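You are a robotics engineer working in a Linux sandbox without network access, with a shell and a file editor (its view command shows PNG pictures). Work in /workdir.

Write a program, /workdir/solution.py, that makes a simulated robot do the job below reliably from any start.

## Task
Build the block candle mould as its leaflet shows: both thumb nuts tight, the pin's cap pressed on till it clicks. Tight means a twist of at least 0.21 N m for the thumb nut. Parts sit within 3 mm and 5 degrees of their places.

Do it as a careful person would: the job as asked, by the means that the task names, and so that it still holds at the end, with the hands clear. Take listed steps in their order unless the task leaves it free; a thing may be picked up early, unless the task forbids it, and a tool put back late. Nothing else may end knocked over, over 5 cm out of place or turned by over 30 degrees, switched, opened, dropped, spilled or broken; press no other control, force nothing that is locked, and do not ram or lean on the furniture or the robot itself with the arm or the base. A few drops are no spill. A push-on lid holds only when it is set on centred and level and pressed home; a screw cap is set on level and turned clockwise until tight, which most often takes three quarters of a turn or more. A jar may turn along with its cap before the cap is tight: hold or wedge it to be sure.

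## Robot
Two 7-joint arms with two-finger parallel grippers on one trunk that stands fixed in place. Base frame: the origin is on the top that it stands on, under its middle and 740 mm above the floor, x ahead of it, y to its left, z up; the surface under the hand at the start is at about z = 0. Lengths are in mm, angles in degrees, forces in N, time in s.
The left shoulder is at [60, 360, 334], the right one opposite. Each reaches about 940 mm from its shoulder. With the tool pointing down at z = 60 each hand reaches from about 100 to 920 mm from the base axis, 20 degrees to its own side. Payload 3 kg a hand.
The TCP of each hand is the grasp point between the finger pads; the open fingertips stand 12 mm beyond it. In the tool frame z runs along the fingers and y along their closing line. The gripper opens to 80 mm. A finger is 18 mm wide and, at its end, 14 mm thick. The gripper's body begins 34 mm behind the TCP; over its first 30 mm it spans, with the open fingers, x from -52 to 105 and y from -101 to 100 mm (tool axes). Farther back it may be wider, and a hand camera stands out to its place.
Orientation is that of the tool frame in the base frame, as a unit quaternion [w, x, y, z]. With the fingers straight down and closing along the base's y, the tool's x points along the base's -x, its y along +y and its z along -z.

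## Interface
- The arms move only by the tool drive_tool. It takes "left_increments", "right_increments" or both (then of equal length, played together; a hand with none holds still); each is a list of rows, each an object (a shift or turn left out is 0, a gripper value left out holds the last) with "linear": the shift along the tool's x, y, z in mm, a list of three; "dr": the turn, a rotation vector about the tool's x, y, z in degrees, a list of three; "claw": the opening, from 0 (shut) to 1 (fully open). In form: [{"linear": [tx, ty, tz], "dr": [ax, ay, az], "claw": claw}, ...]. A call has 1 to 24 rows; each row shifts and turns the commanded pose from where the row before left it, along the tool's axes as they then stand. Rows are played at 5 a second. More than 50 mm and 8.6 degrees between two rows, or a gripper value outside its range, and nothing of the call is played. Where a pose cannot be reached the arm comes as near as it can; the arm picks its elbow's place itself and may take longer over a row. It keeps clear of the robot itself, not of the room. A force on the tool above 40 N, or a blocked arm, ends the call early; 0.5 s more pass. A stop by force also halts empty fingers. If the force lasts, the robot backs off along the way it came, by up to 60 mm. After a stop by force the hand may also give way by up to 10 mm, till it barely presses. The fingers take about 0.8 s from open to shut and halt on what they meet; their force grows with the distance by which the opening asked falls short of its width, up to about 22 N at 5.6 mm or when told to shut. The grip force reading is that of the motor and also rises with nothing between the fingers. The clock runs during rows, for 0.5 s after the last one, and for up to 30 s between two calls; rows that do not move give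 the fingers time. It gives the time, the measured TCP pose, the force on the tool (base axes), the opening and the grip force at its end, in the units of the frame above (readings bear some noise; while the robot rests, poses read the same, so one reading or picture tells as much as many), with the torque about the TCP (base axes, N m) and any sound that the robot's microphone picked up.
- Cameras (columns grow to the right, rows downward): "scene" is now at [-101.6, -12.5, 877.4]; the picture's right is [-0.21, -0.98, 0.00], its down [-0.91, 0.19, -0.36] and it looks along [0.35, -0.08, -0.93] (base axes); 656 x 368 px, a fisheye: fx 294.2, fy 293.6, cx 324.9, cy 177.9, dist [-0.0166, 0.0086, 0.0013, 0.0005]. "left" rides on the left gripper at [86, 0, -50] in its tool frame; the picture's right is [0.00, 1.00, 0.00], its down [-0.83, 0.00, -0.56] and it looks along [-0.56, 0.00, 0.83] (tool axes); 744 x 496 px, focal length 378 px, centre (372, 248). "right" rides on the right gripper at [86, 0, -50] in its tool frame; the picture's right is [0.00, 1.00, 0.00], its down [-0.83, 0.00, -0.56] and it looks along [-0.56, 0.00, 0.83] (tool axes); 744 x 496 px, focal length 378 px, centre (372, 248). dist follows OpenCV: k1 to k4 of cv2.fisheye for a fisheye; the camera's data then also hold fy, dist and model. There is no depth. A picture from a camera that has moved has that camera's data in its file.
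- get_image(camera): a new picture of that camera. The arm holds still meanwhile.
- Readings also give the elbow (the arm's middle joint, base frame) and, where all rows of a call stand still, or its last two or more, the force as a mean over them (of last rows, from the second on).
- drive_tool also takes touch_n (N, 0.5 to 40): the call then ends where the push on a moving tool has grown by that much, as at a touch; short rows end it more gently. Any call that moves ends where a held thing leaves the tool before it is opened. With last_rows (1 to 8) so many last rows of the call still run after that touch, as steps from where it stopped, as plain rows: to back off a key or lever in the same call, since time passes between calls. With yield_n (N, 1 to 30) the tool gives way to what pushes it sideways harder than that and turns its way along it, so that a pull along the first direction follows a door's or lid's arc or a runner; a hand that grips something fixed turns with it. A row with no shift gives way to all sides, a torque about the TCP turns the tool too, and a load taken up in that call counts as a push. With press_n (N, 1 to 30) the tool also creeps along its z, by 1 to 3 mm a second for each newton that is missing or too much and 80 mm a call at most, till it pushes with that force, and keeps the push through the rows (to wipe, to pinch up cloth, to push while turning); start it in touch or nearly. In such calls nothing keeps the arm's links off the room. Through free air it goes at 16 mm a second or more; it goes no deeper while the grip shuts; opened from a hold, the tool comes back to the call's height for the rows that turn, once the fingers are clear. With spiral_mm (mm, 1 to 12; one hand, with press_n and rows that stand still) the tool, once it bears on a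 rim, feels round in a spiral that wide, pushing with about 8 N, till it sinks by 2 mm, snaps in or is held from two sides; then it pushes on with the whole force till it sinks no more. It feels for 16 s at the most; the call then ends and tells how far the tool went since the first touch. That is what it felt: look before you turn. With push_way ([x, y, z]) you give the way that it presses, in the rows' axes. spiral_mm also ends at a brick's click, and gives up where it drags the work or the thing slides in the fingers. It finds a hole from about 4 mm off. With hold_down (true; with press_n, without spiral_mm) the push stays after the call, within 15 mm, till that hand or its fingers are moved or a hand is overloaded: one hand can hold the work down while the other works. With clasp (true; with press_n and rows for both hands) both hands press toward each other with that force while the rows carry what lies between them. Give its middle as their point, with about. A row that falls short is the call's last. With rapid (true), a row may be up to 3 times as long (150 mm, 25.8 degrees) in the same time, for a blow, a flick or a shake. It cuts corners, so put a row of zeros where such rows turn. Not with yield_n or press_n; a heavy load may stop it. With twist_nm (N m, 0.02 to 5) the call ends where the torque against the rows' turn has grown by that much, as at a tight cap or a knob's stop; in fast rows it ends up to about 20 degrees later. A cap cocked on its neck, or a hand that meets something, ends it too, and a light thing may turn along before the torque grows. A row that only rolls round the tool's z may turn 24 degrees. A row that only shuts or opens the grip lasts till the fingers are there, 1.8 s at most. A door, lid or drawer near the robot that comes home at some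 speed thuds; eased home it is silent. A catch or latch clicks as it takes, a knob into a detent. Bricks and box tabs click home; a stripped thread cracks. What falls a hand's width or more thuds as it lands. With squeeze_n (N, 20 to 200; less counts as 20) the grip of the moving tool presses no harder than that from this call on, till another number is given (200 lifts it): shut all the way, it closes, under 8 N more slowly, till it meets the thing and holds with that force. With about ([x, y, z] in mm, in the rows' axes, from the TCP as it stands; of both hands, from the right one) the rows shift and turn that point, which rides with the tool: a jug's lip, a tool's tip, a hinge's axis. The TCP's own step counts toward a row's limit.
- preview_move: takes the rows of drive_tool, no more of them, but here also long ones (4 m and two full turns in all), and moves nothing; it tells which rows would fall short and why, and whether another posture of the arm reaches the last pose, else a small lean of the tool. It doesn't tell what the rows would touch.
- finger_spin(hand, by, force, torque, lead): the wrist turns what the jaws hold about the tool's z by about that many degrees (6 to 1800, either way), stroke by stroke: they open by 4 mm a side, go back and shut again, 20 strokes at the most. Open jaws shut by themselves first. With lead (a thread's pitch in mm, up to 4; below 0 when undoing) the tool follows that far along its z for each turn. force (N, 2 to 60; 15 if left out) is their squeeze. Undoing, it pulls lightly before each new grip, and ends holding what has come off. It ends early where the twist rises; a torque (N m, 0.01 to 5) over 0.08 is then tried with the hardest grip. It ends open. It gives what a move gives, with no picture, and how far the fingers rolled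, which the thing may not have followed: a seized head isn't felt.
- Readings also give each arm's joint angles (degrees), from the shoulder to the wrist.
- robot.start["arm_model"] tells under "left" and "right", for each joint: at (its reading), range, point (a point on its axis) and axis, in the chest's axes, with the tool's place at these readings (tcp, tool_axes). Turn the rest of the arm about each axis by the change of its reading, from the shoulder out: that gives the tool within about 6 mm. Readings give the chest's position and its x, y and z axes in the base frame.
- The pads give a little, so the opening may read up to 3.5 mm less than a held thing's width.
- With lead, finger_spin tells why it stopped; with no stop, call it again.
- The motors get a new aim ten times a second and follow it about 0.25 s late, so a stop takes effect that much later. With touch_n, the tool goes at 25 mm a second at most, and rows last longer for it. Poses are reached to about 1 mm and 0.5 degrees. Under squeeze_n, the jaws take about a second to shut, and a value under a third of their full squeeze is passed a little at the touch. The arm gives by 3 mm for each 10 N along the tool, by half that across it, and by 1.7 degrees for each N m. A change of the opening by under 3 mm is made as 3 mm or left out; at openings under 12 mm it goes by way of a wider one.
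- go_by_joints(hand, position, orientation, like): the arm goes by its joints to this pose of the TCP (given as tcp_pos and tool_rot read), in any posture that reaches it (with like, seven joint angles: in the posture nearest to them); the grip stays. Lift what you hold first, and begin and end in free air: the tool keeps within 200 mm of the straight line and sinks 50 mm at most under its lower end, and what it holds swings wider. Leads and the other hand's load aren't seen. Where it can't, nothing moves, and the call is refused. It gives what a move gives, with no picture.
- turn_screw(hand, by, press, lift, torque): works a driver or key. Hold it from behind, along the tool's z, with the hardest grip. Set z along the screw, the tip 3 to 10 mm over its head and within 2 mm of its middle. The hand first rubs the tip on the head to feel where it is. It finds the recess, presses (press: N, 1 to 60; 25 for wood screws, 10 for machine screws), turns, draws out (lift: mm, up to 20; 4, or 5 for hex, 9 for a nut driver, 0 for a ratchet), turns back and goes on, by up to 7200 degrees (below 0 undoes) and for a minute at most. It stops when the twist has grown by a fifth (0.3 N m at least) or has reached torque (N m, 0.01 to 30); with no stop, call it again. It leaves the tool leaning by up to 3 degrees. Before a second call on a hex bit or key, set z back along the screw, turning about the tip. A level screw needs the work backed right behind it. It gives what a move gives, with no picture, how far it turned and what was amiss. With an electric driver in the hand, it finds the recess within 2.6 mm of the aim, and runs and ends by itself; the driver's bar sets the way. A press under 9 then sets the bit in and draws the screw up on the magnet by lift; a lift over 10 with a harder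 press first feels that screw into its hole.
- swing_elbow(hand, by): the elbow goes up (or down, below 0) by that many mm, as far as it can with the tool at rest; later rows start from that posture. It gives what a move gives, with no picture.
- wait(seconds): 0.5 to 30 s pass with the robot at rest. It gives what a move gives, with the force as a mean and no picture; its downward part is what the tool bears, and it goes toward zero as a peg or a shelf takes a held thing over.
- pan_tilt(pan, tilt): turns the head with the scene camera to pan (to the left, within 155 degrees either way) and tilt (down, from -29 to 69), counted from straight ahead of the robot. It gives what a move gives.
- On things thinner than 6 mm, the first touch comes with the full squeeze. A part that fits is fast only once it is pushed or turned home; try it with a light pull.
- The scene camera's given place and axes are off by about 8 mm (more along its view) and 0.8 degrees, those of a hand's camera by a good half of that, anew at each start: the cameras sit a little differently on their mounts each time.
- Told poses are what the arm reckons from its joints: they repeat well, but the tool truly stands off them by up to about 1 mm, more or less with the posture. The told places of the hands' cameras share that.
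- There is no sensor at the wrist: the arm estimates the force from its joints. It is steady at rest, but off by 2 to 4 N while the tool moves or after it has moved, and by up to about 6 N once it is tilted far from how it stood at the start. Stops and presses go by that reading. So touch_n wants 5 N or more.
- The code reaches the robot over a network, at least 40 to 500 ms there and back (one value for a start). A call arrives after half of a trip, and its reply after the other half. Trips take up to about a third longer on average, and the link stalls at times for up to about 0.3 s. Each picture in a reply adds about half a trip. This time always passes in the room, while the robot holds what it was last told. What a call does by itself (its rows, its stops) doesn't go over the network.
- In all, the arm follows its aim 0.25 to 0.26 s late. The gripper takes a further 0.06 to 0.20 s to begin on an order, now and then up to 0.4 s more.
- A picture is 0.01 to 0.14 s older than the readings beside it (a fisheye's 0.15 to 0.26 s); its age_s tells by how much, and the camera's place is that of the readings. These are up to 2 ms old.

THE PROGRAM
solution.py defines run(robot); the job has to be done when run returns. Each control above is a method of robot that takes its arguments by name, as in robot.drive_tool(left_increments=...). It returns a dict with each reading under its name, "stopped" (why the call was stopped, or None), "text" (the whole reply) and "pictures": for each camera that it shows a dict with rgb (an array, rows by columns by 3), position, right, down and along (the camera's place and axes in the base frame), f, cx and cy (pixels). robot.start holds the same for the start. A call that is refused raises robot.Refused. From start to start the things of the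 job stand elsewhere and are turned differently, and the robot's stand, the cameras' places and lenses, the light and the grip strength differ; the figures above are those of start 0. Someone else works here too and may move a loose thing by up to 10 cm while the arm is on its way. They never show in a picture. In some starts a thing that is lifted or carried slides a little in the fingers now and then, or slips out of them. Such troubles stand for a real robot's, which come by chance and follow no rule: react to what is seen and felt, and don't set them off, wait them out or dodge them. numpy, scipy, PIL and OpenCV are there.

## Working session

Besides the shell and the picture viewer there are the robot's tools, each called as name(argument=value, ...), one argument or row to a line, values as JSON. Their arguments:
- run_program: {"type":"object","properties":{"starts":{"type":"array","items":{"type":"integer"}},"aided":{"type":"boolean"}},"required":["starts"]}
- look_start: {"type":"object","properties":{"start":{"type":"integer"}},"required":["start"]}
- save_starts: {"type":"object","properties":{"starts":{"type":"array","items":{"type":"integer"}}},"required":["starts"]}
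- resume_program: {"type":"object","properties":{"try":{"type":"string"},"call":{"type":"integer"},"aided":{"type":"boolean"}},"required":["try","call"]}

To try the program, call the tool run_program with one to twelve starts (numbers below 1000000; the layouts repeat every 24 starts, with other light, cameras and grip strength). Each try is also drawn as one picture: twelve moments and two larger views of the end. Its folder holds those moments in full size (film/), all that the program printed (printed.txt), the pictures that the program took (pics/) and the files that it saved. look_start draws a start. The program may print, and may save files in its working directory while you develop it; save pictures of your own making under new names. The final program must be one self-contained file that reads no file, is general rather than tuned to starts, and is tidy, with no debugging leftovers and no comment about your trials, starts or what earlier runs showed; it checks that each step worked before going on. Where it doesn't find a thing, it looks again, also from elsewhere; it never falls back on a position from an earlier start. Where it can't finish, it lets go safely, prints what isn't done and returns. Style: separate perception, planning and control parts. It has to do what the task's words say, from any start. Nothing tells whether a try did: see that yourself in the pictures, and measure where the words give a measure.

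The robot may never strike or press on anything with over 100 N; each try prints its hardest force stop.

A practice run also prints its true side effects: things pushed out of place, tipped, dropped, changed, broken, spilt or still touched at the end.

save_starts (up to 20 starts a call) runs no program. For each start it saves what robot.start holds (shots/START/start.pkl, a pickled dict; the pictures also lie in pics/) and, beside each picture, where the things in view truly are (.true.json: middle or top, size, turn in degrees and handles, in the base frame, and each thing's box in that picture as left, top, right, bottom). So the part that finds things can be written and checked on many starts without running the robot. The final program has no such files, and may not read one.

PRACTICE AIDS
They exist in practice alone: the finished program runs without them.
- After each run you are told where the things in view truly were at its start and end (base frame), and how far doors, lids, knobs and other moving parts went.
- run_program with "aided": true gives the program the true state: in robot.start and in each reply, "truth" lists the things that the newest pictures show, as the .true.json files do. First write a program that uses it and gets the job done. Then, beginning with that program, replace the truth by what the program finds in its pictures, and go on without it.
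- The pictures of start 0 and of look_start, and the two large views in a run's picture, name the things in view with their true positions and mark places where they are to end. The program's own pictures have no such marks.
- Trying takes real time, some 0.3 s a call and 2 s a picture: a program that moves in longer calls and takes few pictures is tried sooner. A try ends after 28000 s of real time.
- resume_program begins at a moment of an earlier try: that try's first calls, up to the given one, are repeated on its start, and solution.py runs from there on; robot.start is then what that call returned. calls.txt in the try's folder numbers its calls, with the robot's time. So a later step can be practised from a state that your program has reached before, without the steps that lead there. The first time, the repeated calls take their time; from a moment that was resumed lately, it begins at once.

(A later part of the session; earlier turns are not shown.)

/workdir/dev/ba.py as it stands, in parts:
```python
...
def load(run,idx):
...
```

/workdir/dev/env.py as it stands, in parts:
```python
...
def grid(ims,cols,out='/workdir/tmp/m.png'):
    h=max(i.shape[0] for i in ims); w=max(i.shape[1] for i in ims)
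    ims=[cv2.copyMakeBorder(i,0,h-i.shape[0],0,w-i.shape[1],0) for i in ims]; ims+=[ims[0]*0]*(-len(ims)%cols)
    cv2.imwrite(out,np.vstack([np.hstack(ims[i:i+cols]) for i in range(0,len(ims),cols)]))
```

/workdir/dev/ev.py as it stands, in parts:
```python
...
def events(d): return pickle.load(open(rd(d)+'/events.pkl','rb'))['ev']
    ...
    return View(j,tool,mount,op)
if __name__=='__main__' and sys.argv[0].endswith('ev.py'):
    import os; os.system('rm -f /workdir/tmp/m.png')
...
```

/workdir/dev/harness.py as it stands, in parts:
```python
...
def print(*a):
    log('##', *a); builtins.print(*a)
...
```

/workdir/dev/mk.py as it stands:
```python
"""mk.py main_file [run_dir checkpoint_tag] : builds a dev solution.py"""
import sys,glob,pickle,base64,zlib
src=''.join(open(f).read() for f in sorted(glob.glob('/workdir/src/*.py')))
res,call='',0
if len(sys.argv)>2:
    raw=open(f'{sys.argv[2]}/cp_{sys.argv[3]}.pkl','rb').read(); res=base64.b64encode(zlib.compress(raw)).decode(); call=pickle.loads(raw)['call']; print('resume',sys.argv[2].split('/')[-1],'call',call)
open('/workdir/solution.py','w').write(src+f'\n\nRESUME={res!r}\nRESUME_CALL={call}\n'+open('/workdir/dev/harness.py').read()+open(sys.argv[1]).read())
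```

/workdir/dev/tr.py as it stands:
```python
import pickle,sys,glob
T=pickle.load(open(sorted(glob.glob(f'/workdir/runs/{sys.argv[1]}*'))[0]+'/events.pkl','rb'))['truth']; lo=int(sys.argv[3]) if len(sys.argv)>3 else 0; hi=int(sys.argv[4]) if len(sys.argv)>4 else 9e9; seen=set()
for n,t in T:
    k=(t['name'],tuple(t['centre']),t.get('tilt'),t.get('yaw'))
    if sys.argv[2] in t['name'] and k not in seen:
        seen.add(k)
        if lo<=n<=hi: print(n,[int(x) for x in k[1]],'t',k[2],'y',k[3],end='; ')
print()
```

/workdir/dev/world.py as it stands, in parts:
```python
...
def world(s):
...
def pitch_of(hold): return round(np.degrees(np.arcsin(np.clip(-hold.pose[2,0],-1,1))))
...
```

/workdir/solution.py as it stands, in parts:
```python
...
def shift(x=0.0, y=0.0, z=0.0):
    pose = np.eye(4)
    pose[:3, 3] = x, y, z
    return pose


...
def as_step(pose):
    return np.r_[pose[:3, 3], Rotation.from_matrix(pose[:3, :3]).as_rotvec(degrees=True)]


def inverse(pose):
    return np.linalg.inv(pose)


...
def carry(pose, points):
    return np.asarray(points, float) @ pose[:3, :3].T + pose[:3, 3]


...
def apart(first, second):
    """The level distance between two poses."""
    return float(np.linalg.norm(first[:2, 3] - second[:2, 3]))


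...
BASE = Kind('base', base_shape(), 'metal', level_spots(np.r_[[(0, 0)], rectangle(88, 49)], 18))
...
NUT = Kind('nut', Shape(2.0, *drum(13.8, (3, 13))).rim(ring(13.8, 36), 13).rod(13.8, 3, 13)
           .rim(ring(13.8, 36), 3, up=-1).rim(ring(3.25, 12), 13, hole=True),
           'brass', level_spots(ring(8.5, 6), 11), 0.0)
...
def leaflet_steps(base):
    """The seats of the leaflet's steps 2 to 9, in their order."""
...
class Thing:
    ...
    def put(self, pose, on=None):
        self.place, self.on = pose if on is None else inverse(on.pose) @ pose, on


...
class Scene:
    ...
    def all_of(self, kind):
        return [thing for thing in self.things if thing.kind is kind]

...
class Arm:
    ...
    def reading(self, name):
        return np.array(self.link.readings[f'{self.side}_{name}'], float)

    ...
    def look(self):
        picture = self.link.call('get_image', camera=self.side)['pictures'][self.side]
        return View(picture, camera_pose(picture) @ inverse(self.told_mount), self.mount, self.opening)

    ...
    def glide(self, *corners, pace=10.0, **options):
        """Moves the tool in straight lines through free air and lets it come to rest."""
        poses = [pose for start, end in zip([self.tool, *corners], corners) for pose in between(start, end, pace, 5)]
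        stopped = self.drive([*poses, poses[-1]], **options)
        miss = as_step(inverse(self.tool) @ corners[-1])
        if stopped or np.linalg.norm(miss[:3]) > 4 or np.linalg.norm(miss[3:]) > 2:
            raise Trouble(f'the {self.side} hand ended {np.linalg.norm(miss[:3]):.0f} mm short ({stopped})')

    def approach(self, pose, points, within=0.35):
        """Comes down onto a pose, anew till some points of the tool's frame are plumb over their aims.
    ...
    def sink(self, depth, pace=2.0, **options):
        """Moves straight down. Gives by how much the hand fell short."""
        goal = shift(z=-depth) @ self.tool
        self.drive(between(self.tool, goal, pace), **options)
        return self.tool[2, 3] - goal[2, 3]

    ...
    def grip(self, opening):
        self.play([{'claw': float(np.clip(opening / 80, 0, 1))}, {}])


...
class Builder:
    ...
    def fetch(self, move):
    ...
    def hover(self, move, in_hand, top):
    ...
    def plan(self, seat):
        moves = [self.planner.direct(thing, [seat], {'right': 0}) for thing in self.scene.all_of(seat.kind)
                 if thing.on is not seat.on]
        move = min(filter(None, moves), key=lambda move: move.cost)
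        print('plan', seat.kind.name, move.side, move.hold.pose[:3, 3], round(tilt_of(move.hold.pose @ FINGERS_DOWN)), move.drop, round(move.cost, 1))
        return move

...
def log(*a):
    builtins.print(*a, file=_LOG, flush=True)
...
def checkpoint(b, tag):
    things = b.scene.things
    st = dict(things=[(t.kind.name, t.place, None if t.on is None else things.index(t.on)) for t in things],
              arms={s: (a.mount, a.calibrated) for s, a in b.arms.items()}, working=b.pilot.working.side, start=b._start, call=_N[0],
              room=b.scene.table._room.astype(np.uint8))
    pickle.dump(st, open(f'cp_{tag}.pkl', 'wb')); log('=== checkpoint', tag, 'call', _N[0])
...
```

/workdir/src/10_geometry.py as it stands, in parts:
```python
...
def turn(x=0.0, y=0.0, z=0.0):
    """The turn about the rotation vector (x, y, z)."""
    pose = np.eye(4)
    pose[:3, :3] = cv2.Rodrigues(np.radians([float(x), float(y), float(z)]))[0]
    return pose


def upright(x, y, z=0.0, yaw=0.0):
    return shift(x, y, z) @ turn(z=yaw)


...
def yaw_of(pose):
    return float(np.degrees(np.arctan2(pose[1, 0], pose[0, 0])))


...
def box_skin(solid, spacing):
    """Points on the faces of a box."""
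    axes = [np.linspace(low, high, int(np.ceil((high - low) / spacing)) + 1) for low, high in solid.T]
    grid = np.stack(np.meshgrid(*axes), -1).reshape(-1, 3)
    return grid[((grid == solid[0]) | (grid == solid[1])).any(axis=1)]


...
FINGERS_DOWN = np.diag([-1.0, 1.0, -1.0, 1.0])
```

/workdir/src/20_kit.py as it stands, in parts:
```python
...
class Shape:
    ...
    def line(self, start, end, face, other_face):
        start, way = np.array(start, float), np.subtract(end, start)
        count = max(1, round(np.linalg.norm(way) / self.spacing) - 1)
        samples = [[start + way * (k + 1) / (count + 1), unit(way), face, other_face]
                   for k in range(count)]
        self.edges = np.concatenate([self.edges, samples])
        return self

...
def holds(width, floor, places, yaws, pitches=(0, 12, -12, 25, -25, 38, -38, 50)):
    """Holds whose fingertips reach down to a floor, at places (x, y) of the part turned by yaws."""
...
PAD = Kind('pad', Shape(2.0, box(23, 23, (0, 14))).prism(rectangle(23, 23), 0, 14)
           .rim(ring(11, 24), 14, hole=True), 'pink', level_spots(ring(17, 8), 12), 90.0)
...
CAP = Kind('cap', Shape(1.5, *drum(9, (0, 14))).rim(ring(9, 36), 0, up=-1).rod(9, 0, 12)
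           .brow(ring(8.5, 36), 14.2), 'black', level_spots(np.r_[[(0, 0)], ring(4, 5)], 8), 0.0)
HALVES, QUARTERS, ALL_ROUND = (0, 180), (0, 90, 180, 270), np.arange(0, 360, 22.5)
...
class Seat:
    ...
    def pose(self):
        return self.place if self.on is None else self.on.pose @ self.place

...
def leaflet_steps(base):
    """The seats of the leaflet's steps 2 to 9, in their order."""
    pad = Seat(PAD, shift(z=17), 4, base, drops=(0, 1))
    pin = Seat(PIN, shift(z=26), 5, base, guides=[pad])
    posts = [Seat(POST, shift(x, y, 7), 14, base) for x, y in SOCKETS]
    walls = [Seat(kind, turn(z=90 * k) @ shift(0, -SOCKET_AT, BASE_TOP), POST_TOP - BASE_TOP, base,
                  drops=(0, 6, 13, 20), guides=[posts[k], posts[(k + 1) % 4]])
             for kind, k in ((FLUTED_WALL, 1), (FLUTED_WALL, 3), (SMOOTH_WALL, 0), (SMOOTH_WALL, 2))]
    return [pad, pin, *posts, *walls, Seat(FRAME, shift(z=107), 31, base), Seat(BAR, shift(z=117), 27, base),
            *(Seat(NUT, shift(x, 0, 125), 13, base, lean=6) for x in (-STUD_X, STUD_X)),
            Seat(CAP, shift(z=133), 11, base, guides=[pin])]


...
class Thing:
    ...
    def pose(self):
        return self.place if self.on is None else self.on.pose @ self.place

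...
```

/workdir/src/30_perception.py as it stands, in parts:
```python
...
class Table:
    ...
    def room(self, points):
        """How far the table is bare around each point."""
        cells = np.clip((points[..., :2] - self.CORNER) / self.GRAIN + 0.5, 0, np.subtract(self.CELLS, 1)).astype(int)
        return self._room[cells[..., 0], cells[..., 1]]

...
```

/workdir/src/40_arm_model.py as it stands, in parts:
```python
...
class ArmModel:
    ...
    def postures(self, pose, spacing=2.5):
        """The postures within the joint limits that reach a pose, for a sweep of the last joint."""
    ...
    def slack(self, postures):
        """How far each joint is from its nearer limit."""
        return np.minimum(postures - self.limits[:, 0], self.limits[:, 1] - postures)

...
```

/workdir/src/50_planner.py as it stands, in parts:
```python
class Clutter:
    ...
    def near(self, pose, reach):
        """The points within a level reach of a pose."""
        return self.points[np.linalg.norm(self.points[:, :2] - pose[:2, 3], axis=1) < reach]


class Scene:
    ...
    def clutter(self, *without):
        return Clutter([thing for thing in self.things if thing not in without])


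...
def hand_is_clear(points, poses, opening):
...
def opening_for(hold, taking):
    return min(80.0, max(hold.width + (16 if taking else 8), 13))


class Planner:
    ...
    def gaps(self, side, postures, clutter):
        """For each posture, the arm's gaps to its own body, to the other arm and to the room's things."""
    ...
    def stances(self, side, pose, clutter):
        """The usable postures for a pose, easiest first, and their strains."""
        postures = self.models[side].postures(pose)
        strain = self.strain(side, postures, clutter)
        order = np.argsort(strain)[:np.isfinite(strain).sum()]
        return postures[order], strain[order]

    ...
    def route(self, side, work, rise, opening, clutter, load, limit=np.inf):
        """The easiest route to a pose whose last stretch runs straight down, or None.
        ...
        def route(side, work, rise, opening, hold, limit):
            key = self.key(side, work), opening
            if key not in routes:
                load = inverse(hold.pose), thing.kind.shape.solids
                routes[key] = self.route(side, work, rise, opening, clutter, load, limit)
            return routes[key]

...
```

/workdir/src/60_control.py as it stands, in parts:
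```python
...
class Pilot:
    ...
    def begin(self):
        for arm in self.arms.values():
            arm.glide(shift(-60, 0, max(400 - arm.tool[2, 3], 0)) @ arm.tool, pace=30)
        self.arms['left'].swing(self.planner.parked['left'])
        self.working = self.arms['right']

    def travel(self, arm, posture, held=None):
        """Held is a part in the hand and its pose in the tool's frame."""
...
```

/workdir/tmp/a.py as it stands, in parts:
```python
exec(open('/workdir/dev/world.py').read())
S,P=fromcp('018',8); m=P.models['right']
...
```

```bash
cd /workdir; grep RES runs/027_start2/log.txt | sed 's/\], \[/\n   /g'; python3 dev/tr.py 027 nut
```

```text
RES 0 [[-0.12, -0.05, -0.23, -0.13, -0.15, -0.04, -0.01, -0.09, 0.08, -0.08, -0.05, 0.06, -0.01, -0.06, 0.02, -0.14, 0.04, 0.02, -0.04, -0.11
   42.0, 42.0, 42.0, 42.0, 42.0, 42.0, 42.0, 42.0, 42.0, 42.0, 42.0, 42.0, 42.0, 42.0, 42.0, 42.0, 42.0, 42.0, 42.0, 42.0
   0.0, 0.0, 0.0, 0.0, 0.1, 0.0, 0.0, 0.0, 0.0, 0.1, 0.0, 0.1, 0.0, 0.0, 0.1, 0.0, 0.0, 0.1, 0.1, 0.0
   -166.68, -169.79, -172.66, -176.1, -178.86, 178.05, 175.18, 172.32, 169.22, 166.1, 162.86, 160.19, 157.04, 153.87, 151.18, 148.06, 144.98, 141.82, 139.14, 135.95]] [-166.0]
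RES 1 [[-0.06, -0.13, -0.04, -0.08, -0.31, -0.28, -0.19, 0.05, 0.21, 0.25, 0.32, 0.33, 0.22, 0.15, 0.19, 0.12, 0.13, 0.21, 0.02, 0.03
   27.4, 27.3, 27.2, 27.0, 26.7, 26.3, 25.9, 25.5, 25.5, 25.5, 25.6, 25.9, 26.4, 26.7, 27.0, 27.2, 27.3, 27.4, 27.4, 27.3
   23.7, 24.1, 24.2, 23.9, 23.6, 24.6, 24.0, 24.1, 24.5, 24.5, 23.8, 24.0, 23.3, 23.9, 24.5, 23.9, 23.9, 24.1, 24.6, 24.3
   -166.9, -169.79, -172.78, -175.64, -178.74, 178.05, 175.18, 172.43, 169.79, 166.9, 163.9, 160.66, 157.51, 154.59, 151.51, 148.31, 145.7, 142.29, 139.29, 136.21]] [-174.0]
RES 0 [[-0.13, -0.13, -0.2, -0.08, 0.1, -0.09, -0.25, -0.09, -0.01, -0.03, -0.16, -0.03, -0.09, -0.16, -0.08, -0.05, -0.16, -0.05, -0.09, -0.05
   42.3, 42.3, 42.3, 42.3, 42.3, 42.3, 42.3, 42.3, 42.3, 42.3, 42.3, 42.3, 42.3, 42.3, 42.3, 42.3, 42.3, 42.3, 42.3, 42.3
   0.0, 0.1, 0.0, 0.1, 0.0, 0.1, 0.0, 0.1, 0.0, 0.1, 0.0, 0.0, 0.1, 0.1, 0.0, 0.0, 0.1, 0.1, 0.1, 0.2
   -167.03, -169.79, -172.66, -175.99, -178.74, 178.05, 175.18, 172.09, 168.98, 166.1, 163.32, 159.96, 157.27, 154.34, 151.18, 148.2, 145.09, 142.19, 138.89, 136.21]] [-174.0]
RES 1 [[0.04, 0.12, 0.06, -0.07, 0.14, 0.0, -0.06, -0.19, -0.35, -0.23, 0.21, 0.27, 0.01, 0.07, 0.12, 0.16, 0.14, 0.09, 0.01, 0.04
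   27.1, 27.3, 27.4, 27.4, 27.3, 27.2, 26.9, 26.6, 26.2, 25.8, 25.5, 25.7, 26.1, 26.5, 26.8, 27.0, 27.2, 27.3, 27.4, 27.4
   24.5, 24.1, 23.7, 23.3, 24.4, 24.4, 24.1, 23.7, 23.9, 23.9, 24.0, 23.9, 23.7, 23.4, 23.9, 23.7, 23.5, 24.2, 24.1, 23.9
   -166.45, -169.56, -172.89, -175.76, -178.97, 178.16, 175.07, 172.09, 169.09, 166.1, 163.45, 160.66, 157.63, 154.59, 151.76, 148.67, 145.81, 142.44, 139.4, 136.46]] [-176.0]
471 [386, -190, 132] t 0 y -166.0; 471 [284, -118, 7] t 0 y -96.0; 506 [386, -190, 132] t 0 y -167.0; 507 [386, -190, 132] t 0 y -170.0; 508 [386, -190, 132] t 0 y -172.0; 509 [386, -190, 132] t 0 y -173.0; 511 [386, -190, 132] t 0 y -174.0; 547 [386, -190, 132] t 0 y -175.0; 559 [386, -190, 132] t 0 y -176.0; 
```

```bash
cd /workdir
cat > dev/m_cap.py <<'E'
def dev_main(b, st):
    base = b.scene.all_of(BASE)[0]; steps = leaflet_steps(base); arm=b.arms['right']
    for seat in steps:
        seat.part = next((t for t in b.scene.all_of(seat.kind) if t.on is base and apart(t.pose, seat.pose) < 8), None)
    b.scene.all_of(NUT)[[apart(t.pose,steps[12].pose) for t in b.scene.all_of(NUT)].index(min(apart(t.pose,steps[12].pose) for t in b.scene.all_of(NUT)))].put(steps[12].pose,base)
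    arm.glide(shift(z=190)@arm.tool,pace=20)
    seat=steps[14]
    move = b.plan(seat)
    h = b.fetch(move); h = b.hover(move, h, seat.depth)
    home = seat.mouth @ move.twin @ inverse(h)
    arm.glide(shift(z=12.5) @ home, pace=2)
    arm.approach(shift(z=12.5) @ home, carry(h,np.zeros((1,3))))
    arm.look(); checkpoint(b,'over')
    log('home',as_step(home), as_step(inverse(home)@arm.tool))
    for k in range(16):
        arm.sink(1.5, 1.5); log('cap', as_step(inverse(home)@arm.tool))
        if arm.reading('wrist_force')[2]>32: break
    arm.look(); arm.grip(30); arm.glide(shift(z=20)@arm.tool); arm.look()
E
python3 dev/mk.py dev/m_cap.py runs/023_start2 touch; sed -i 's/^RESUME_CALL=.*/RESUME_CALL=484/' solution.py
```

```text
resume 023_start2 call 457
```

resume_program(
  try="025_start2",
  call=484,
  aided=true,
)

```text
start 2: the program ran to its end; ended at 1041 s after 47 calls; force stops 0; side effects: none; picture: runs/028_start2/film.png
truly, at the start (base frame, mm): mould base middle [385.0, -112.0, 69.0], turned 91.0 degrees; mould pad middle [167.0, -217.0, 7.0], turned -82.0 degrees; corner post middle [456.0, 151.0, 55.0], turned -86.0 degrees; corner post middle [460.0, 101.0, 55.0], turned -86.0 degrees; corner post middle [406.0, 147.0, 55.0], turned -86.0 degrees; corner post middle [410.0, 97.0, 55.0], turned -86.0 degrees; fluted mould wall middle [359.0, 118.0, 48.0], turned -86.0 degrees; fluted mould wall middle [321.0, 115.0, 48.0], turned -86.0 degrees; smooth mould wall middle [283.0, 112.0, 48.0], turned -86.0 degrees; smooth mould wall middle [245.0, 110.0, 48.0], turned -86.0 degrees; top frame middle [393.0, -332.0, 17.0], turned -80.0 degrees; centring bar middle [306.0, -347.0, 16.0], turned -80.0 degrees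; thumb nut middle [156.0, -146.0, 7.0], turned -146.0 degrees; thumb nut middle [284.0, -118.0, 7.0], turned -96.0 degrees; mould leaflet middle [628.0, -55.0, 133.0], turned -92.0 degrees; light switch rocker middle [785.0, -250.0, 453.0], turned to 7.0 degrees (shut -7.0, open 7.0)
truly, at the end (base frame, mm): mould base middle [385.0, -112.0, 69.0], turned 91.0 degrees; mould pad middle [385.0, -113.0, 24.0], turned -89.0 degrees; wick pin middle [385.0, -112.0, 85.0], turned 161.0 degrees; corner post middle [348.0, -77.0, 57.0], turned 1.0 degrees; corner post middle [349.0, -149.0, 57.0], turned 91.0 degrees; corner post middle [421.0, -148.0, 57.0], turned 91.0 degrees; corner post middle [420.0, -75.0, 57.0], turned 91.0 degrees; fluted mould wall middle [384.0, -76.0, 64.0], turned -179.0 degrees; fluted mould wall middle [385.0, -148.0, 64.0], turned 1.0 degrees; smooth mould wall middle [349.0, -113.0, 64.0], turned -89.0 degrees; smooth mould wall middle [421.0, -111.0, 64.0], turned 91.0 degrees; top frame middle [384.0, -113.0, 112.0], turned -89.0 degrees; centring bar middle [384.0, -113.0, 121.0], turned -89.0 degrees; thumb nut middle [386.0, -190.0, 132.0], turned -166.0 degrees; thumb nut middle [284.0, -118.0, 7.0], turned -96.0 degrees; pin cap middle [385.0, -112.0, 144.0], turned -51.0 degrees
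truly, parts that move: light switch rocker turns from -7 (shut) to 7 (open) degrees: 7 at the start, 7 to 7 on the way, 7 at the end
plan cap right [ 0.    0.   16.68] 25 0 2.7
Traceback (most recent call last):
  File "solution.py", line 1510, in run
    dev_main(b, st)
    ~~~~~~~~^^^^^^^
  File "solution.py", line 1532, in dev_main
    arm.look(); arm.grip(30); arm.glide(shift(z=20)@arm.tool); arm.look()
                              ~~~~~~~~~^^^^^^^^^^^^^^^^^^^^^^
  File "solution.py", line 1166, in glide
    raise Trouble(f'the {self.side} hand ended {np.linalg.norm(miss[:3]):.0f} mm short ({stopped})')
<run_path>.Trouble: the right hand ended 11 mm short (None)
```

```bash
cd /workdir; cut -c1-260 runs/028_start2/log.txt | tail -70; python3 dev/tr.py 028 cap;  python3 dev/tr.py 028 "wick"; python3 - <<'E'
import pickle
T=pickle.load(open('/workdir/runs/028_start2/events.pkl','rb'))['truth']
for nm in ('cap','wick','bar','frame','pad','post','wall','base'): print([t for n,t in T if nm in t['name']][-1:])
E
```

```text
504 1010s drive r 6  p [ 383.5 -111.7  225.3] z [-0.38 -0.17] F [1.6 0.1 1.4] M [ 0.11 -0.02 -0.06] w 16.9   
505 image right
   track 5 base [505] d [-0.18 -0.73 -0.87 -0.08  0.06 -0.38] z 1.3 sup 0.77 191
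   track 6 pin [505] d [-0.36 -0.34 -0.04  0.47  0.51  0.  ] z 29.4 sup 0.8 85
   track 7 cap [505] d [ 0.75 -0.18  0.1  -0.01 -0.01 -0.  ] z 208.7 sup 0.64 25
   track 8 cap [505] d [-2.19 -0.11  3.57  0.01  1.81 -0.  ] z 212.2 sup 0.67 24
506 1014s drive r 9  p [ 383.2 -114.   182.1] z [-0.38 -0.17] F [ 1.2 -0.1  1.4] M [-0.1  -0.11  0.05] w 16.9 [ 27   3   9 136   5  65   8]  
507 image right
   track 9 base [507] d [ 0.   -0.09 -0.96 -0.09  0.03 -0.  ] z 0.3 sup 0.78 189
   track 10 pin [507] d [-0.51 -0.01 -0.06  0.28 -0.06  0.  ] z 28.3 sup 0.75 92
   track 11 cap [507] d [ 0.88 -0.18 -0.03 -0.   -0.01 -0.  ] z 165.2 sup 1.0 25
   track 12 cap [507] d [ 1.09 -0.18 -0.19 -0.01 -0.59  0.  ] z 165.0 sup 0.96 25
508 1016s drive r 4  p [ 381.6 -113.7  167.8] z [-0.38 -0.17] F [ 0.6 -0.5  1.3] M [-0.03 -0.03  0.13] w 16.9   
509 image right
   track 13 base [509] d [-0.08  0.21 -0.04 -0.   -0.01  0.02] z 0.3 sup 0.88 168
   track 14 pin [509] d [-0.19 -0.12 -0.04 -0.7   0.63  0.  ] z 28.2 sup 0.84 75
   track 15 cap [509] d [ 1.09 -0.18 -0.45 -0.03 -0.01 -0.  ] z 150.4 sup 1.0 25
   track 16 cap [509] d [ 1.31 -0.19 -0.64 -0.01 -0.82  0.  ] z 150.3 sup 1.0 26
510 1019s drive r 4  p [ 382.2 -114.1  162.6] z [-0.38 -0.18] F [ 0.2 -0.3  0.7] M [ 0.03 -0.07 -0.17] w 16.9   
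511 1021s drive r 5  p [ 382.4 -113.3  163.4] z [-0.38 -0.17] F [0.7 0.  0.1] M [-0.04 -0.07  0.04] w 16.9   
512 image right
=== checkpoint over call 512
home [ 382.67 -113.36  150.46   32.2  -152.36    7.14] [  5.6    0.15 -11.67  -0.18  -0.14  -0.04]
513 1022s drive r 1  p [ 382.6 -113.2  161.2] z [-0.38 -0.17] F [ 0.4 -0.4  0.7] M [-0.07 -0.1   0.15] w 16.9   
cap [ 4.48  0.16 -9.76 -0.18 -0.14 -0.04]
514 1023s drive r 2  p [ 382.6 -113.2  160.5] z [-0.38 -0.17] F [ 0.1 -0.6  1.7] M [ 0.02 -0.13  0.08] w 16.9   
cap [ 4.19  0.16 -9.12 -0.18 -0.14 -0.04]
515 1024s drive r 2  p [ 383.2 -112.6  160.4] z [-0.38 -0.17] F [-0.4 -0.5  6.4] M [-0.03 -0.18  0.04] w 16.9   
cap [ 3.42  0.47 -9.36 -0.13 -0.25 -0.14]
516 1025s drive r 2  p [ 383.1 -112.7  160.2] z [-0.38 -0.17] F [ 0.5 -0.4  9. ] M [-0.02 -0.22 -0.01] w 16.9   
cap [ 3.46  0.42 -9.13 -0.13 -0.36 -0.03]
517 1026s drive r 2  p [ 383.2 -112.7  160.1] z [-0.38 -0.17] F [ 0.2 -0.3 11.6] M [-0.04 -0.23  0.  ] w 16.9   
cap [ 3.34  0.38 -9.07 -0.11 -0.36 -0.14]
518 1027s drive r 1  p [ 383.5 -112.4  159.9] z [-0.38 -0.17] F [-1.5 -0.7 17.4] M [-0.04 -0.21  0.  ] w 16.9   
cap [ 2.89  0.53 -9.06 -0.09 -0.47 -0.13]
519 1028s drive r 1  p [ 382.6 -113.2  153.4] z [-0.38 -0.17] F [ 1.2 -0.9  4.7] M [ 0.08 -0.12 -0.07] w 16.9   
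cap [ 1.22  0.17 -2.67 -0.18 -0.14 -0.04]
520 1029s drive r 1  p [ 383.1 -112.9  153.2] z [-0.38 -0.17] F [ 1.  -1.2  7.6] M [-0.07 -0.16 -0.17] w 16.9   
cap [ 0.61  0.24 -2.73 -0.16 -0.25 -0.03]
521 1030s drive r 1  p [ 383.2 -112.5  152.9] z [-0.38 -0.17] F [ 0.4 -1.  13. ] M [ 0.01 -0.07 -0.08] w 16.9   
cap [ 0.26  0.57 -2.56 -0.13 -0.36 -0.03]
522 1031s drive r 1  p [ 383.5 -112.4  152.8] z [-0.38 -0.17] F [ 0.3 -1.1 15.9] M [ 0.02 -0.13 -0.12] w 16.9   
cap [-0.07  0.54 -2.61 -0.13 -0.36 -0.03]
523 1032s drive r 1  p [ 384.  -112.   152.7] z [-0.38 -0.17] F [ 0.  -1.3 18.2] M [-0.09 -0.03 -0.09] w 16.9   
cap [-0.67  0.7  -2.77 -0.13 -0.36 -0.03]
524 1033s drive r 2  p [ 384.8 -112.3  151.8] z [-0.38 -0.17] F [ 0.1 -1.2 21.1] M [-0.01 -0.16  0.05] w 17.0   heard: snap
cap [-1.6   0.11 -2.21 -0.13 -0.36 -0.03]
525 1034s drive r 2  p [ 385.1 -112.5  151.7] z [-0.38 -0.17] F [ 0.  -1.  23.3] M [ 0.01 -0.19  0.06] w 16.9   
cap [-1.82 -0.2  -2.2  -0.12 -0.49  0.  ]
526 1035s drive r 2  p [ 385.  -111.9  151.4] z [-0.37 -0.17] F [ 0.5 -1.4 28.2] M [-0.01 -0.19  0.  ] w 17.0   
cap [-2.08  0.39 -1.99 -0.05 -0.72 -0.1 ]
527 1036s drive r 1  p [ 385.3 -111.4  151.3] z [-0.37 -0.17] F [-0.3 -2.  30.8] M [ 0.01 -0.18  0.  ] w 17.0   
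cap [-2.56  0.73 -2.1  -0.05 -0.72 -0.1 ]
528 1036s drive r 1  p [ 385.1 -111.7  147.9] z [-0.37 -0.16] F [ 0.5 -1.  25.9] M [ 0.2  -0.18  0.04] w 16.9   
cap [-3.7   0.54  1.12 -0.2  -0.62 -0.02]
529 image right
530 1039s drive r 2  p [ 385.1 -111.6  148.6] z [-0.37 -0.16] F [ 0.3 -0.8  0.7] M [ 0.12 -0.16  0.03] w 29.9   
531 1041s drive r 4  p [ 382.2 -113.4  158.4] z [-0.38 -0.16] F [ 0.1 -0.3  1.4] M [-0.17 -0.07  0.14] w 29.9   
## Traceback (most recent call last):
  File "solution.py", line 1510, in run
    dev_main(b, st)
    ~~~~~~~~^^^^^^^
  File "solution.py", line 1532, in dev_main
    arm.look(); arm.grip(30); arm.glide(shift(z=20)@arm.tool); arm.look()
                              ~~~~~~~~~^^^^^^^^^^^^^^^^^^^^^^
  File "solution.py", line 1166, in glide
    raise Trouble(f'the {self.side} hand ended {np.linalg.norm(miss[:3]):.0f} mm short ({stopped})')
<run_path>.Trouble: the right hand ended 11 mm short (None)

cpu 10.966169559999999
485 [231, -212, 8] t 0 y -80.0; 497 [231, -212, 8] t 0 y -79.0; 498 [231, -212, 27] t 0 y -79.0; 499 [266, -184, 323] t 1 y -79.0; 501 [411, -68, 344] t 19 y -58.0; 502 [395, -93, 308] t 14 y -55.0; 503 [385, -112, 321] t 1 y -56.0; 504 [384, -112, 216] t 0 y -55.0; 506 [384, -114, 173] t 0 y -55.0; 508 [382, -114, 159] t 0 y -55.0; 510 [383, -114, 154] t 0 y -55.0; 513 [383, -114, 152] t 0 y -55.0; 514 [383, -114, 151] t 0 y -55.0; 515 [384, -113, 151] t 0 y -55.0; 519 [383, -114, 144] t 0 y -55.0; 520 [384, -113, 144] t 0 y -55.0; 523 [385, -112, 144] t 0 y -55.0; 524 [385, -113, 143] t 0 y -55.0; 525 [386, -113, 143] t 0 y -55.0; 526 [385, -112, 143] t 0 y -54.0; 527 [386, -112, 143] t 1 y -54.0; 528 [386, -112, 143] t 0 y -51.0; 530 [385, -112, 144] t 0 y -51.0; 
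485 [385, -113, 85] t 0 y 158.0; 517 [385, -113, 84] t 0 y 158.0; 518 [385, -112, 84] t 0 y 158.0; 519 [384, -113, 85] t 1 y 158.0; 520 [384, -113, 85] t 0 y 158.0; 521 [384, -113, 84] t 0 y 158.0; 524 [385, -113, 84] t 0 y 159.0; 526 [385, -112, 84] t 0 y 159.0; 527 [385, -112, 84] t 1 y 159.0; 528 [385, -112, 84] t 0 y 161.0; 530 [385, -112, 85] t 0 y 161.0; 
[{'name': 'pin cap', 'centre': [385.0, -112.0, 144.0], 'size': [18.0, 18.0, 15.0], 'yaw': -51.0, 'tilt': 0, 'foot_top_z': [136.0, 151.0]}]
[{'name': 'wick pin', 'centre': [385.0, -112.0, 85.0], 'size': [20.0, 20.0, 118.0], 'yaw': 161.0, 'tilt': 0, 'foot_top_z': [26.0, 144.0]}]
[{'name': 'centring bar', 'centre': [384.0, -113.0, 121.0], 'size': [180.0, 18.0, 8.0], 'yaw': -89.0, 'tilt': 0, 'foot_top_z': [117.0, 125.0]}]
[{'name': 'top frame', 'centre': [384.0, -113.0, 112.0], 'size': [180.0, 94.0, 10.0], 'yaw': -89.0, 'tilt': 0, 'foot_top_z': [107.0, 117.0]}]
[{'name': 'mould pad', 'centre': [385.0, -113.0, 24.0], 'size': [46.0, 46.0, 14.0], 'yaw': -89.0, 'tilt': 0, 'foot_top_z': [17.0, 31.0]}]
[{'name': 'corner post', 'centre': [420.0, -75.0, 57.0], 'size': [18.0, 18.0, 100.0], 'yaw': 91.0, 'tilt': 0, 'foot_top_z': [7.0, 107.0]}]
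[{'name': 'smooth mould wall', 'centre': [421.0, -111.0, 64.0], 'size': [61.0, 4.0, 86.0], 'yaw': 91.0, 'tilt': 0, 'foot_top_z': [21.0, 107.0]}]
[{'name': 'mould base', 'centre': [385.0, -112.0, 69.0], 'size': [190.0, 112.0, 138.0], 'yaw': 91.0, 'tilt': 0, 'foot_top_z': [0.0, 138.0]}]
```

```bash
cd /workdir
cat > dev/p_lay.py <<'E'
exec(open('/workdir/dev/world.py').read())
def plot(S,sc=0.5,extra=()):
    im=np.full((int(620*sc),int(1000*sc),3),255,np.uint8)
    def px(p): p=np.atleast_2d(p); return np.c_[(300-p[:,1])*sc,(560-p[:,0])*sc].round().astype(np.int32)
    if S.table is not None:
        G=np.dstack(np.meshgrid(np.arange(im.shape[1]),np.arange(im.shape[0]))); W=np.dstack([560-G[...,1]/sc,300-G[...,0]/sc])
        im[S.table.room(W)>0]=(210,240,210)
    col=dict(base=(90,90,90),rack=(60,140,200),pad=(180,105,255),nut=(0,190,230),cap=(0,0,0),frame=(20,20,20),bar=(0,0,220))
    for t in S.things:
        if t.kind.name=='leaflet':
            a=px(carry(t.pose,[[-210,0,0],[210,0,0]])); cv2.line(im,tuple(a[0]),tuple(a[1]),(200,100,0),2); continue
        for so in t.kind.shape.solids: cv2.polylines(im,[cv2.convexHull(px(carry(t.pose,box_skin(so,999))))],True,col.get(t.kind.name,(150,100,50)),1)
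    for r in (76,260): cv2.circle(im,tuple(px([60,-360])[0]),int(r*sc),(255,0,0),1)
    cv2.circle(im,tuple(px([-30,0])[0]),int(58*sc),(255,0,0),1)
    for pts in extra: cv2.polylines(im,[px(pts)],True,(255,0,255),1)
    return im
if __name__=='__main__' and sys.argv[0].endswith('p_lay.py'):
    ims=[]
    for s in map(int,sys.argv[1:]):
        im=plot(world(s)[0],0.4); cv2.putText(im,str(s),(5,20),0,0.7,(0,0,0),2); ims.append(im)
    grid(ims,4)
E
OMP_NUM_THREADS=1 python3 dev/p_lay.py $(seq 0 23)
```

```text
(no output)
```

View /workdir/tmp/m.png

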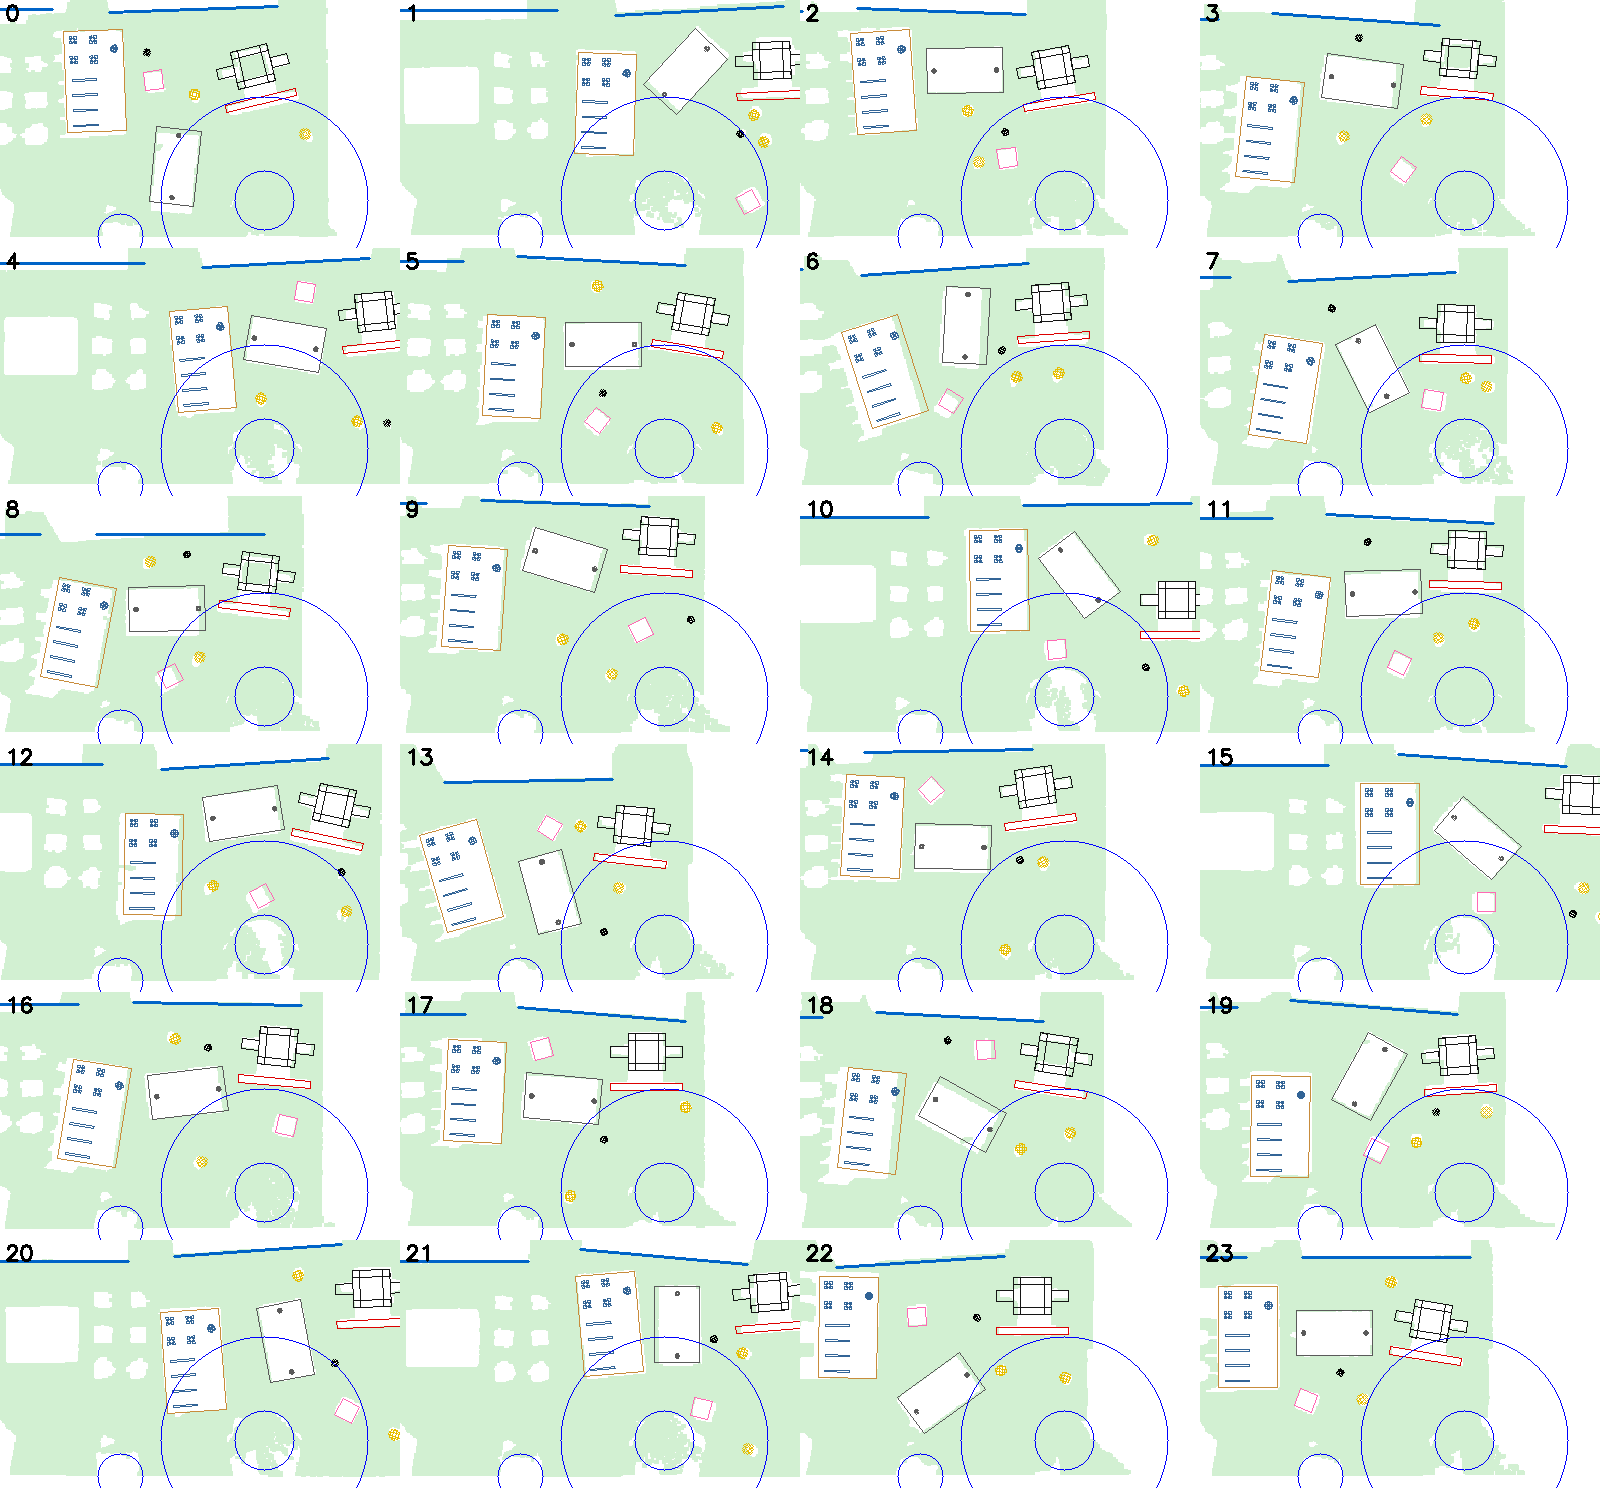

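```bash
cd /workdir; sed -i 's/Seat(CAP, shift(z=133), 11/Seat(CAP, shift(z=136), 8/' src/20_kit.py; cat > tmp/a.py <<'E'
exec(open('/workdir/dev/world.py').read())
np.set_printoptions(precision=0)
for s,kind in ((10,PAD),(12,PAD),(15,PAD),(21,PAD),(4,NUT),(5,NUT),(18,NUT),(13,CAP),(3,CAP)):
    S,P=world(s); th=min(S.all_of(kind),key=lambda t:np.linalg.norm(t.pose[:2,3]-[60,-360])); cl=S.clutter(th)
    print('L',s,kind.name,th.pose[:2,3],'r',np.linalg.norm(th.pose[:2,3]-[60,-360]).round(),'yaw',round(yaw_of(th.pose)))
    H=holds(kind.holds[0].width,2,[(0,0)],QUARTERS if kind is PAD else np.arange(0,360,30),(0,20,-20,38,-38,50,-50,62,72))
    for side in ('right','left'):
        res=[]
        for h in H:
            w=th.pose@h.pose
            if not hand_is_clear(cl.near(w,300),[w],opening_for(h,True)): continue
            m=P.models[side]; Q=m.postures(w)
            if not len(Q): continue
            g=P.gaps(side,Q,cl); sl=m.slack(Q).min(1); mm=np.minimum(np.minimum(g[:,0],g[:,1])-26,np.minimum(g[:,2],4*sl)); i=mm.argmax()
            r=P.route(side,w,20,opening_for(h,True),cl,(inverse(h.pose),kind.shape.solids))
            res.append((mm[i],-pitch_of(h),round(yaw_of(w)),g[i],round(sl[i]),Q[i],r and round(r.cost,1)))
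        for r in sorted(res,key=lambda r:-r[0])[:3]: print('   ',side,round(r[0]),*r[1:])
E
OMP_NUM_THREADS=1 python3 tmp/a.py
```

```text
L 10 pad [ 178. -341.] r 120.0 yaw -86
    right -12 -20 4 [ 14. 415.  26.] 7 [  42.   35.  -48.  167. -112.  -24.  -79.] None
    right -32 38 -176 [ -6. 301.  49.] 4 [ 97.  41. -59. 170.  66.  58. -42.] None
    right -36 0 4 [-10. 445.  87.] 3 [ 35.  17. -10. 171. 161.   9.  41.] None
    left -12 -20 4 [227.  14.  53.] 25 [-139.  -72. -131.   78.  -35.   54.  -86.] None
    left -32 38 -176 [-4. -6. 44.] 5 [111.  94. -79.  69. 116. 105.  46.] None
    left -36 0 4 [ 13. -10.  84.] 1 [ -86.  -56.  163.   83.   20.   44. -106.] None
L 12 pad [ 181. -353.] r 121.0 yaw 30
    right -8 -20 30 [ 18. 393.  81.] 9 [  51.   34.  -50.  165. -120.  -19.  -89.] None
    right -25 38 -150 [  1. 493.  63.] 2 [-53.  23.  48. 172. -56.  45.  26.] None
    right -30 0 30 [ -4. 434.  94.] 1 [-135.  -17.  163.  173.  152.   11.   26.] None
    left -8 -20 30 [83. 18. 75.] 44 [ 75.  55.   4.  85.  27.  38. -94.] None
    left -25 38 -150 [135.   1.  41.] 42 [62. 57. 16. 85. 40. 39. 68.] None
    left -30 0 30 [ 9. -4. 94.] 4 [-85. -59. 160.  79.  23.  46. -82.] None
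L 15 pad [ 166. -415.] r 119.0 yaw 0
    right -31 0 0 [ -5. 464.  36.] 2 [ -3.  17.  -9. 171. 162.   8.   6.] None
    right -49 20 180 [-23. 478.  12.] 7 [ 144.  -30. -145.  167.  117.  -19. -116.] None
    right -56 0 180 [-30. 468.  32.] 1 [  18.   18.  -19.  173.  150.   12. -152.] None
    left -31 0 0 [34. -5. 85.] 28 [ 84.  71.  -3.  51.   3.  58. -99.] None
    left -49 20 180 [ 81. -23.  34.] 7 [-111.  -81. -157.   37.   -4.   69.   76.] None
    left -56 0 180 [ -8. -30.  85.] 16 [105.  83. -51.  48.  57.  68.  66.] None
L 21 pad [ 140. -452.] r 122.0 yaw 75
    right -14 -20 -15 [ 12. 516.  18.] 1 [-73.  38.  49. 170.  98. -32.  76.] None
    right -21 38 165 [  5. 495.  50.] 4 [-125.   41.   61.  170.  -74.   66.   34.] None
    right -26 0 -15 [  0. 521.  94.] 3 [ -78.   17.   11.  171. -158.    9.  -74.] None
    left -74 20 -105 [113. -48.  42.] 20 [  63.   74.   33.   61.  -36.   35. -189.] None
    left -74 -20 75 [113. -48.  42.] 25 [ 63.  74.  33.  61. -36.  35.  -9.] None
    left -85 38 -105 [158. -59.   5.] 21 [  54.   78.   38.   71.  -52.   11. -182.] None
L 4 nut [ 185. -351.] r 125.0 yaw -14
    right -20 38 136 [  6. 411.  22.] 2 [ 57.  25. -52. 172.  68.  51. -24.] None
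    right -22 20 136 [  4. 497.   9.] 5 [-56.  35.  56. 169. 112. -16. -69.] None
    right -24 38 166 [  2. 326.  19.] 5 [ 84.  38. -59. 169.  67.  59. -36.] None
    left -22 20 136 [171.   4.  26.] 13 [ 51.  86.  63.  48. -53.  86.  48.] None
    left -24 38 166 [169.   2.  -1.] 13 [ 51.  86.  52.  44. -21.  83.  64.] None
    left -26 38 -164 [152.   0.   2.] 4 [-122.  -61. -160.   77.   27.   50.   66.] None
L 5 nut [ 112. -491.] r 141.0 yaw -106
    right 10 -20 -46 [ 36. 471.  94.] 11 [ -25.   35.  -46.  160. -128.  -22.  -76.] None
    right 8 -20 -76 [ 34. 482.  94.] 8 [ -40.   35.  -42.  161. -122.  -25.  -64.] None
    right 1 -20 -106 [ 27. 514.  94.] 11 [-109.   32.   33.  156.  153.  -16.   56.] None
    left -65 20 -106 [ 29. -39.  81.] 10 [  78.   87.   25.   30.  -20.   47. -199.] None
    left -65 -20 74 [ 29. -39.  81.] 9 [-102.  -87. -155.   30.  -20.   47.  -19.] None
    left -70 38 -136 [ 30. -44.  62.] 15 [83. 84. -1. 36. 45. 45. 98.] None
L 18 nut [ 209. -375.] r 150.0 yaw -28
    right 8 38 -148 [ 34. 476.  94.] 4 [-32.  16.  29. 170. -46.  40.  14.] 4.7
    right 1 38 152 [ 27. 474.  94.] 5 [-147.  -17.  145.  169.   39.   40.  -16.] 5.5
    right 0 38 122 [ 26. 483.  59.] 2 [ -42.   42.    6.  144. -162.  -31. -176.] None
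    left 8 38 -148 [144.  34.  26.] 37 [60. 62. 18. 77. 35. 41. 74.] None
    left -2 38 -178 [182.  24.  80.] 14 [ 49.  85.  50.  47. -16.  72.  74.] None
    left -4 0 32 [33. 22. 76.] 36 [ 88.  63. -13.  69.  15.  50. -76.] None
L 13 cap [  91. -209.] r 154.0 yaw -93
    right 11 38 -63 [ 37. 285.  37.] 7 [ 13. -58. 121. 167.  68.  62. -64.] None
    right 4 -20 117 [ 30. 252.  11.] 15 [ -58.  -33.  142.  155. -147.  -18.  -64.] None
    right 0 0 57 [ 26. 284.  32.] 7 [105.  18.  -9. 167. 151.   6.  68.] None
    left 12 -20 117 [52. 38. 28.] 28 [ 74.  37.   7. 122. -77.  10.  91.] None
    left 11 38 -63 [37. 38. 32.] 36 [  82.   36.    3.  120. -128.   19.  -34.] None
    left 0 0 57 [95. 26. 38.] 7 [-119.  -40. -157.  119.  -32.   28.  -14.] None
L 3 cap [467. -96.] r 485.0 yaw -57
    right 54 0 -177 [260. 400.  54.] 37 [ 17.  29.  12. 137. -22.  16.  46.] 0.0
    left 56 0 -177 [299. 309.  56.] 46 [ 22.  45.  26. 109. -35.  33.  74.] 0.0
```

```bash
cd /workdir; cat > dev/m_near.py <<'E'
def dev_main(b, st):
    b.pilot.begin(); D=[]
    def reach(arm,pose):
        st=as_step(inverse(arm.tool)@pose)
        t=b.link.call('preview_move',**{arm.side+'_increments':[{'linear':st[:3].tolist(),'dr':st[3:].tolist()}]})['text']
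        return ('every row' in t or 'another posture of the arm reaches' in t), t
    for side in ('right','left'):
        arm=b.arms[side]; arm.grip(60)
        if side=='left': b.pilot.travel(arm,b.planner.stances('left',upright(350,-100,380,-60)@FINGERS_DOWN,b.scene.clutter())[0][0])
        for az in ((0,-60,60) if side=='right' else (0,)):
            for pitch,yaw in ((-24,180),(-24,150),(-24,210),(-12,180),(0,180),(38,0),(38,35),(46,0),(46,25)):
                lo,hi=100,196
                for k in range(5):
                    r=(lo+hi)/2
                    pose=upright(60,-360,0,az)@shift(r,0,17)@turn(z=yaw)@FINGERS_DOWN@turn(y=pitch)
                    ok,t=reach(arm,pose); D.append((side,az,pitch,yaw,r,ok,t,pose))
                    if ok: hi=r
                    else: lo=r
                print(side,az,pitch,yaw,hi,end='; ') if 0 else log('RES',side,az,pitch,yaw,hi)
    pickle.dump(D,open('near.pkl','wb'))
E
python3 dev/mk.py dev/m_near.py
```

```text
(no output)
```

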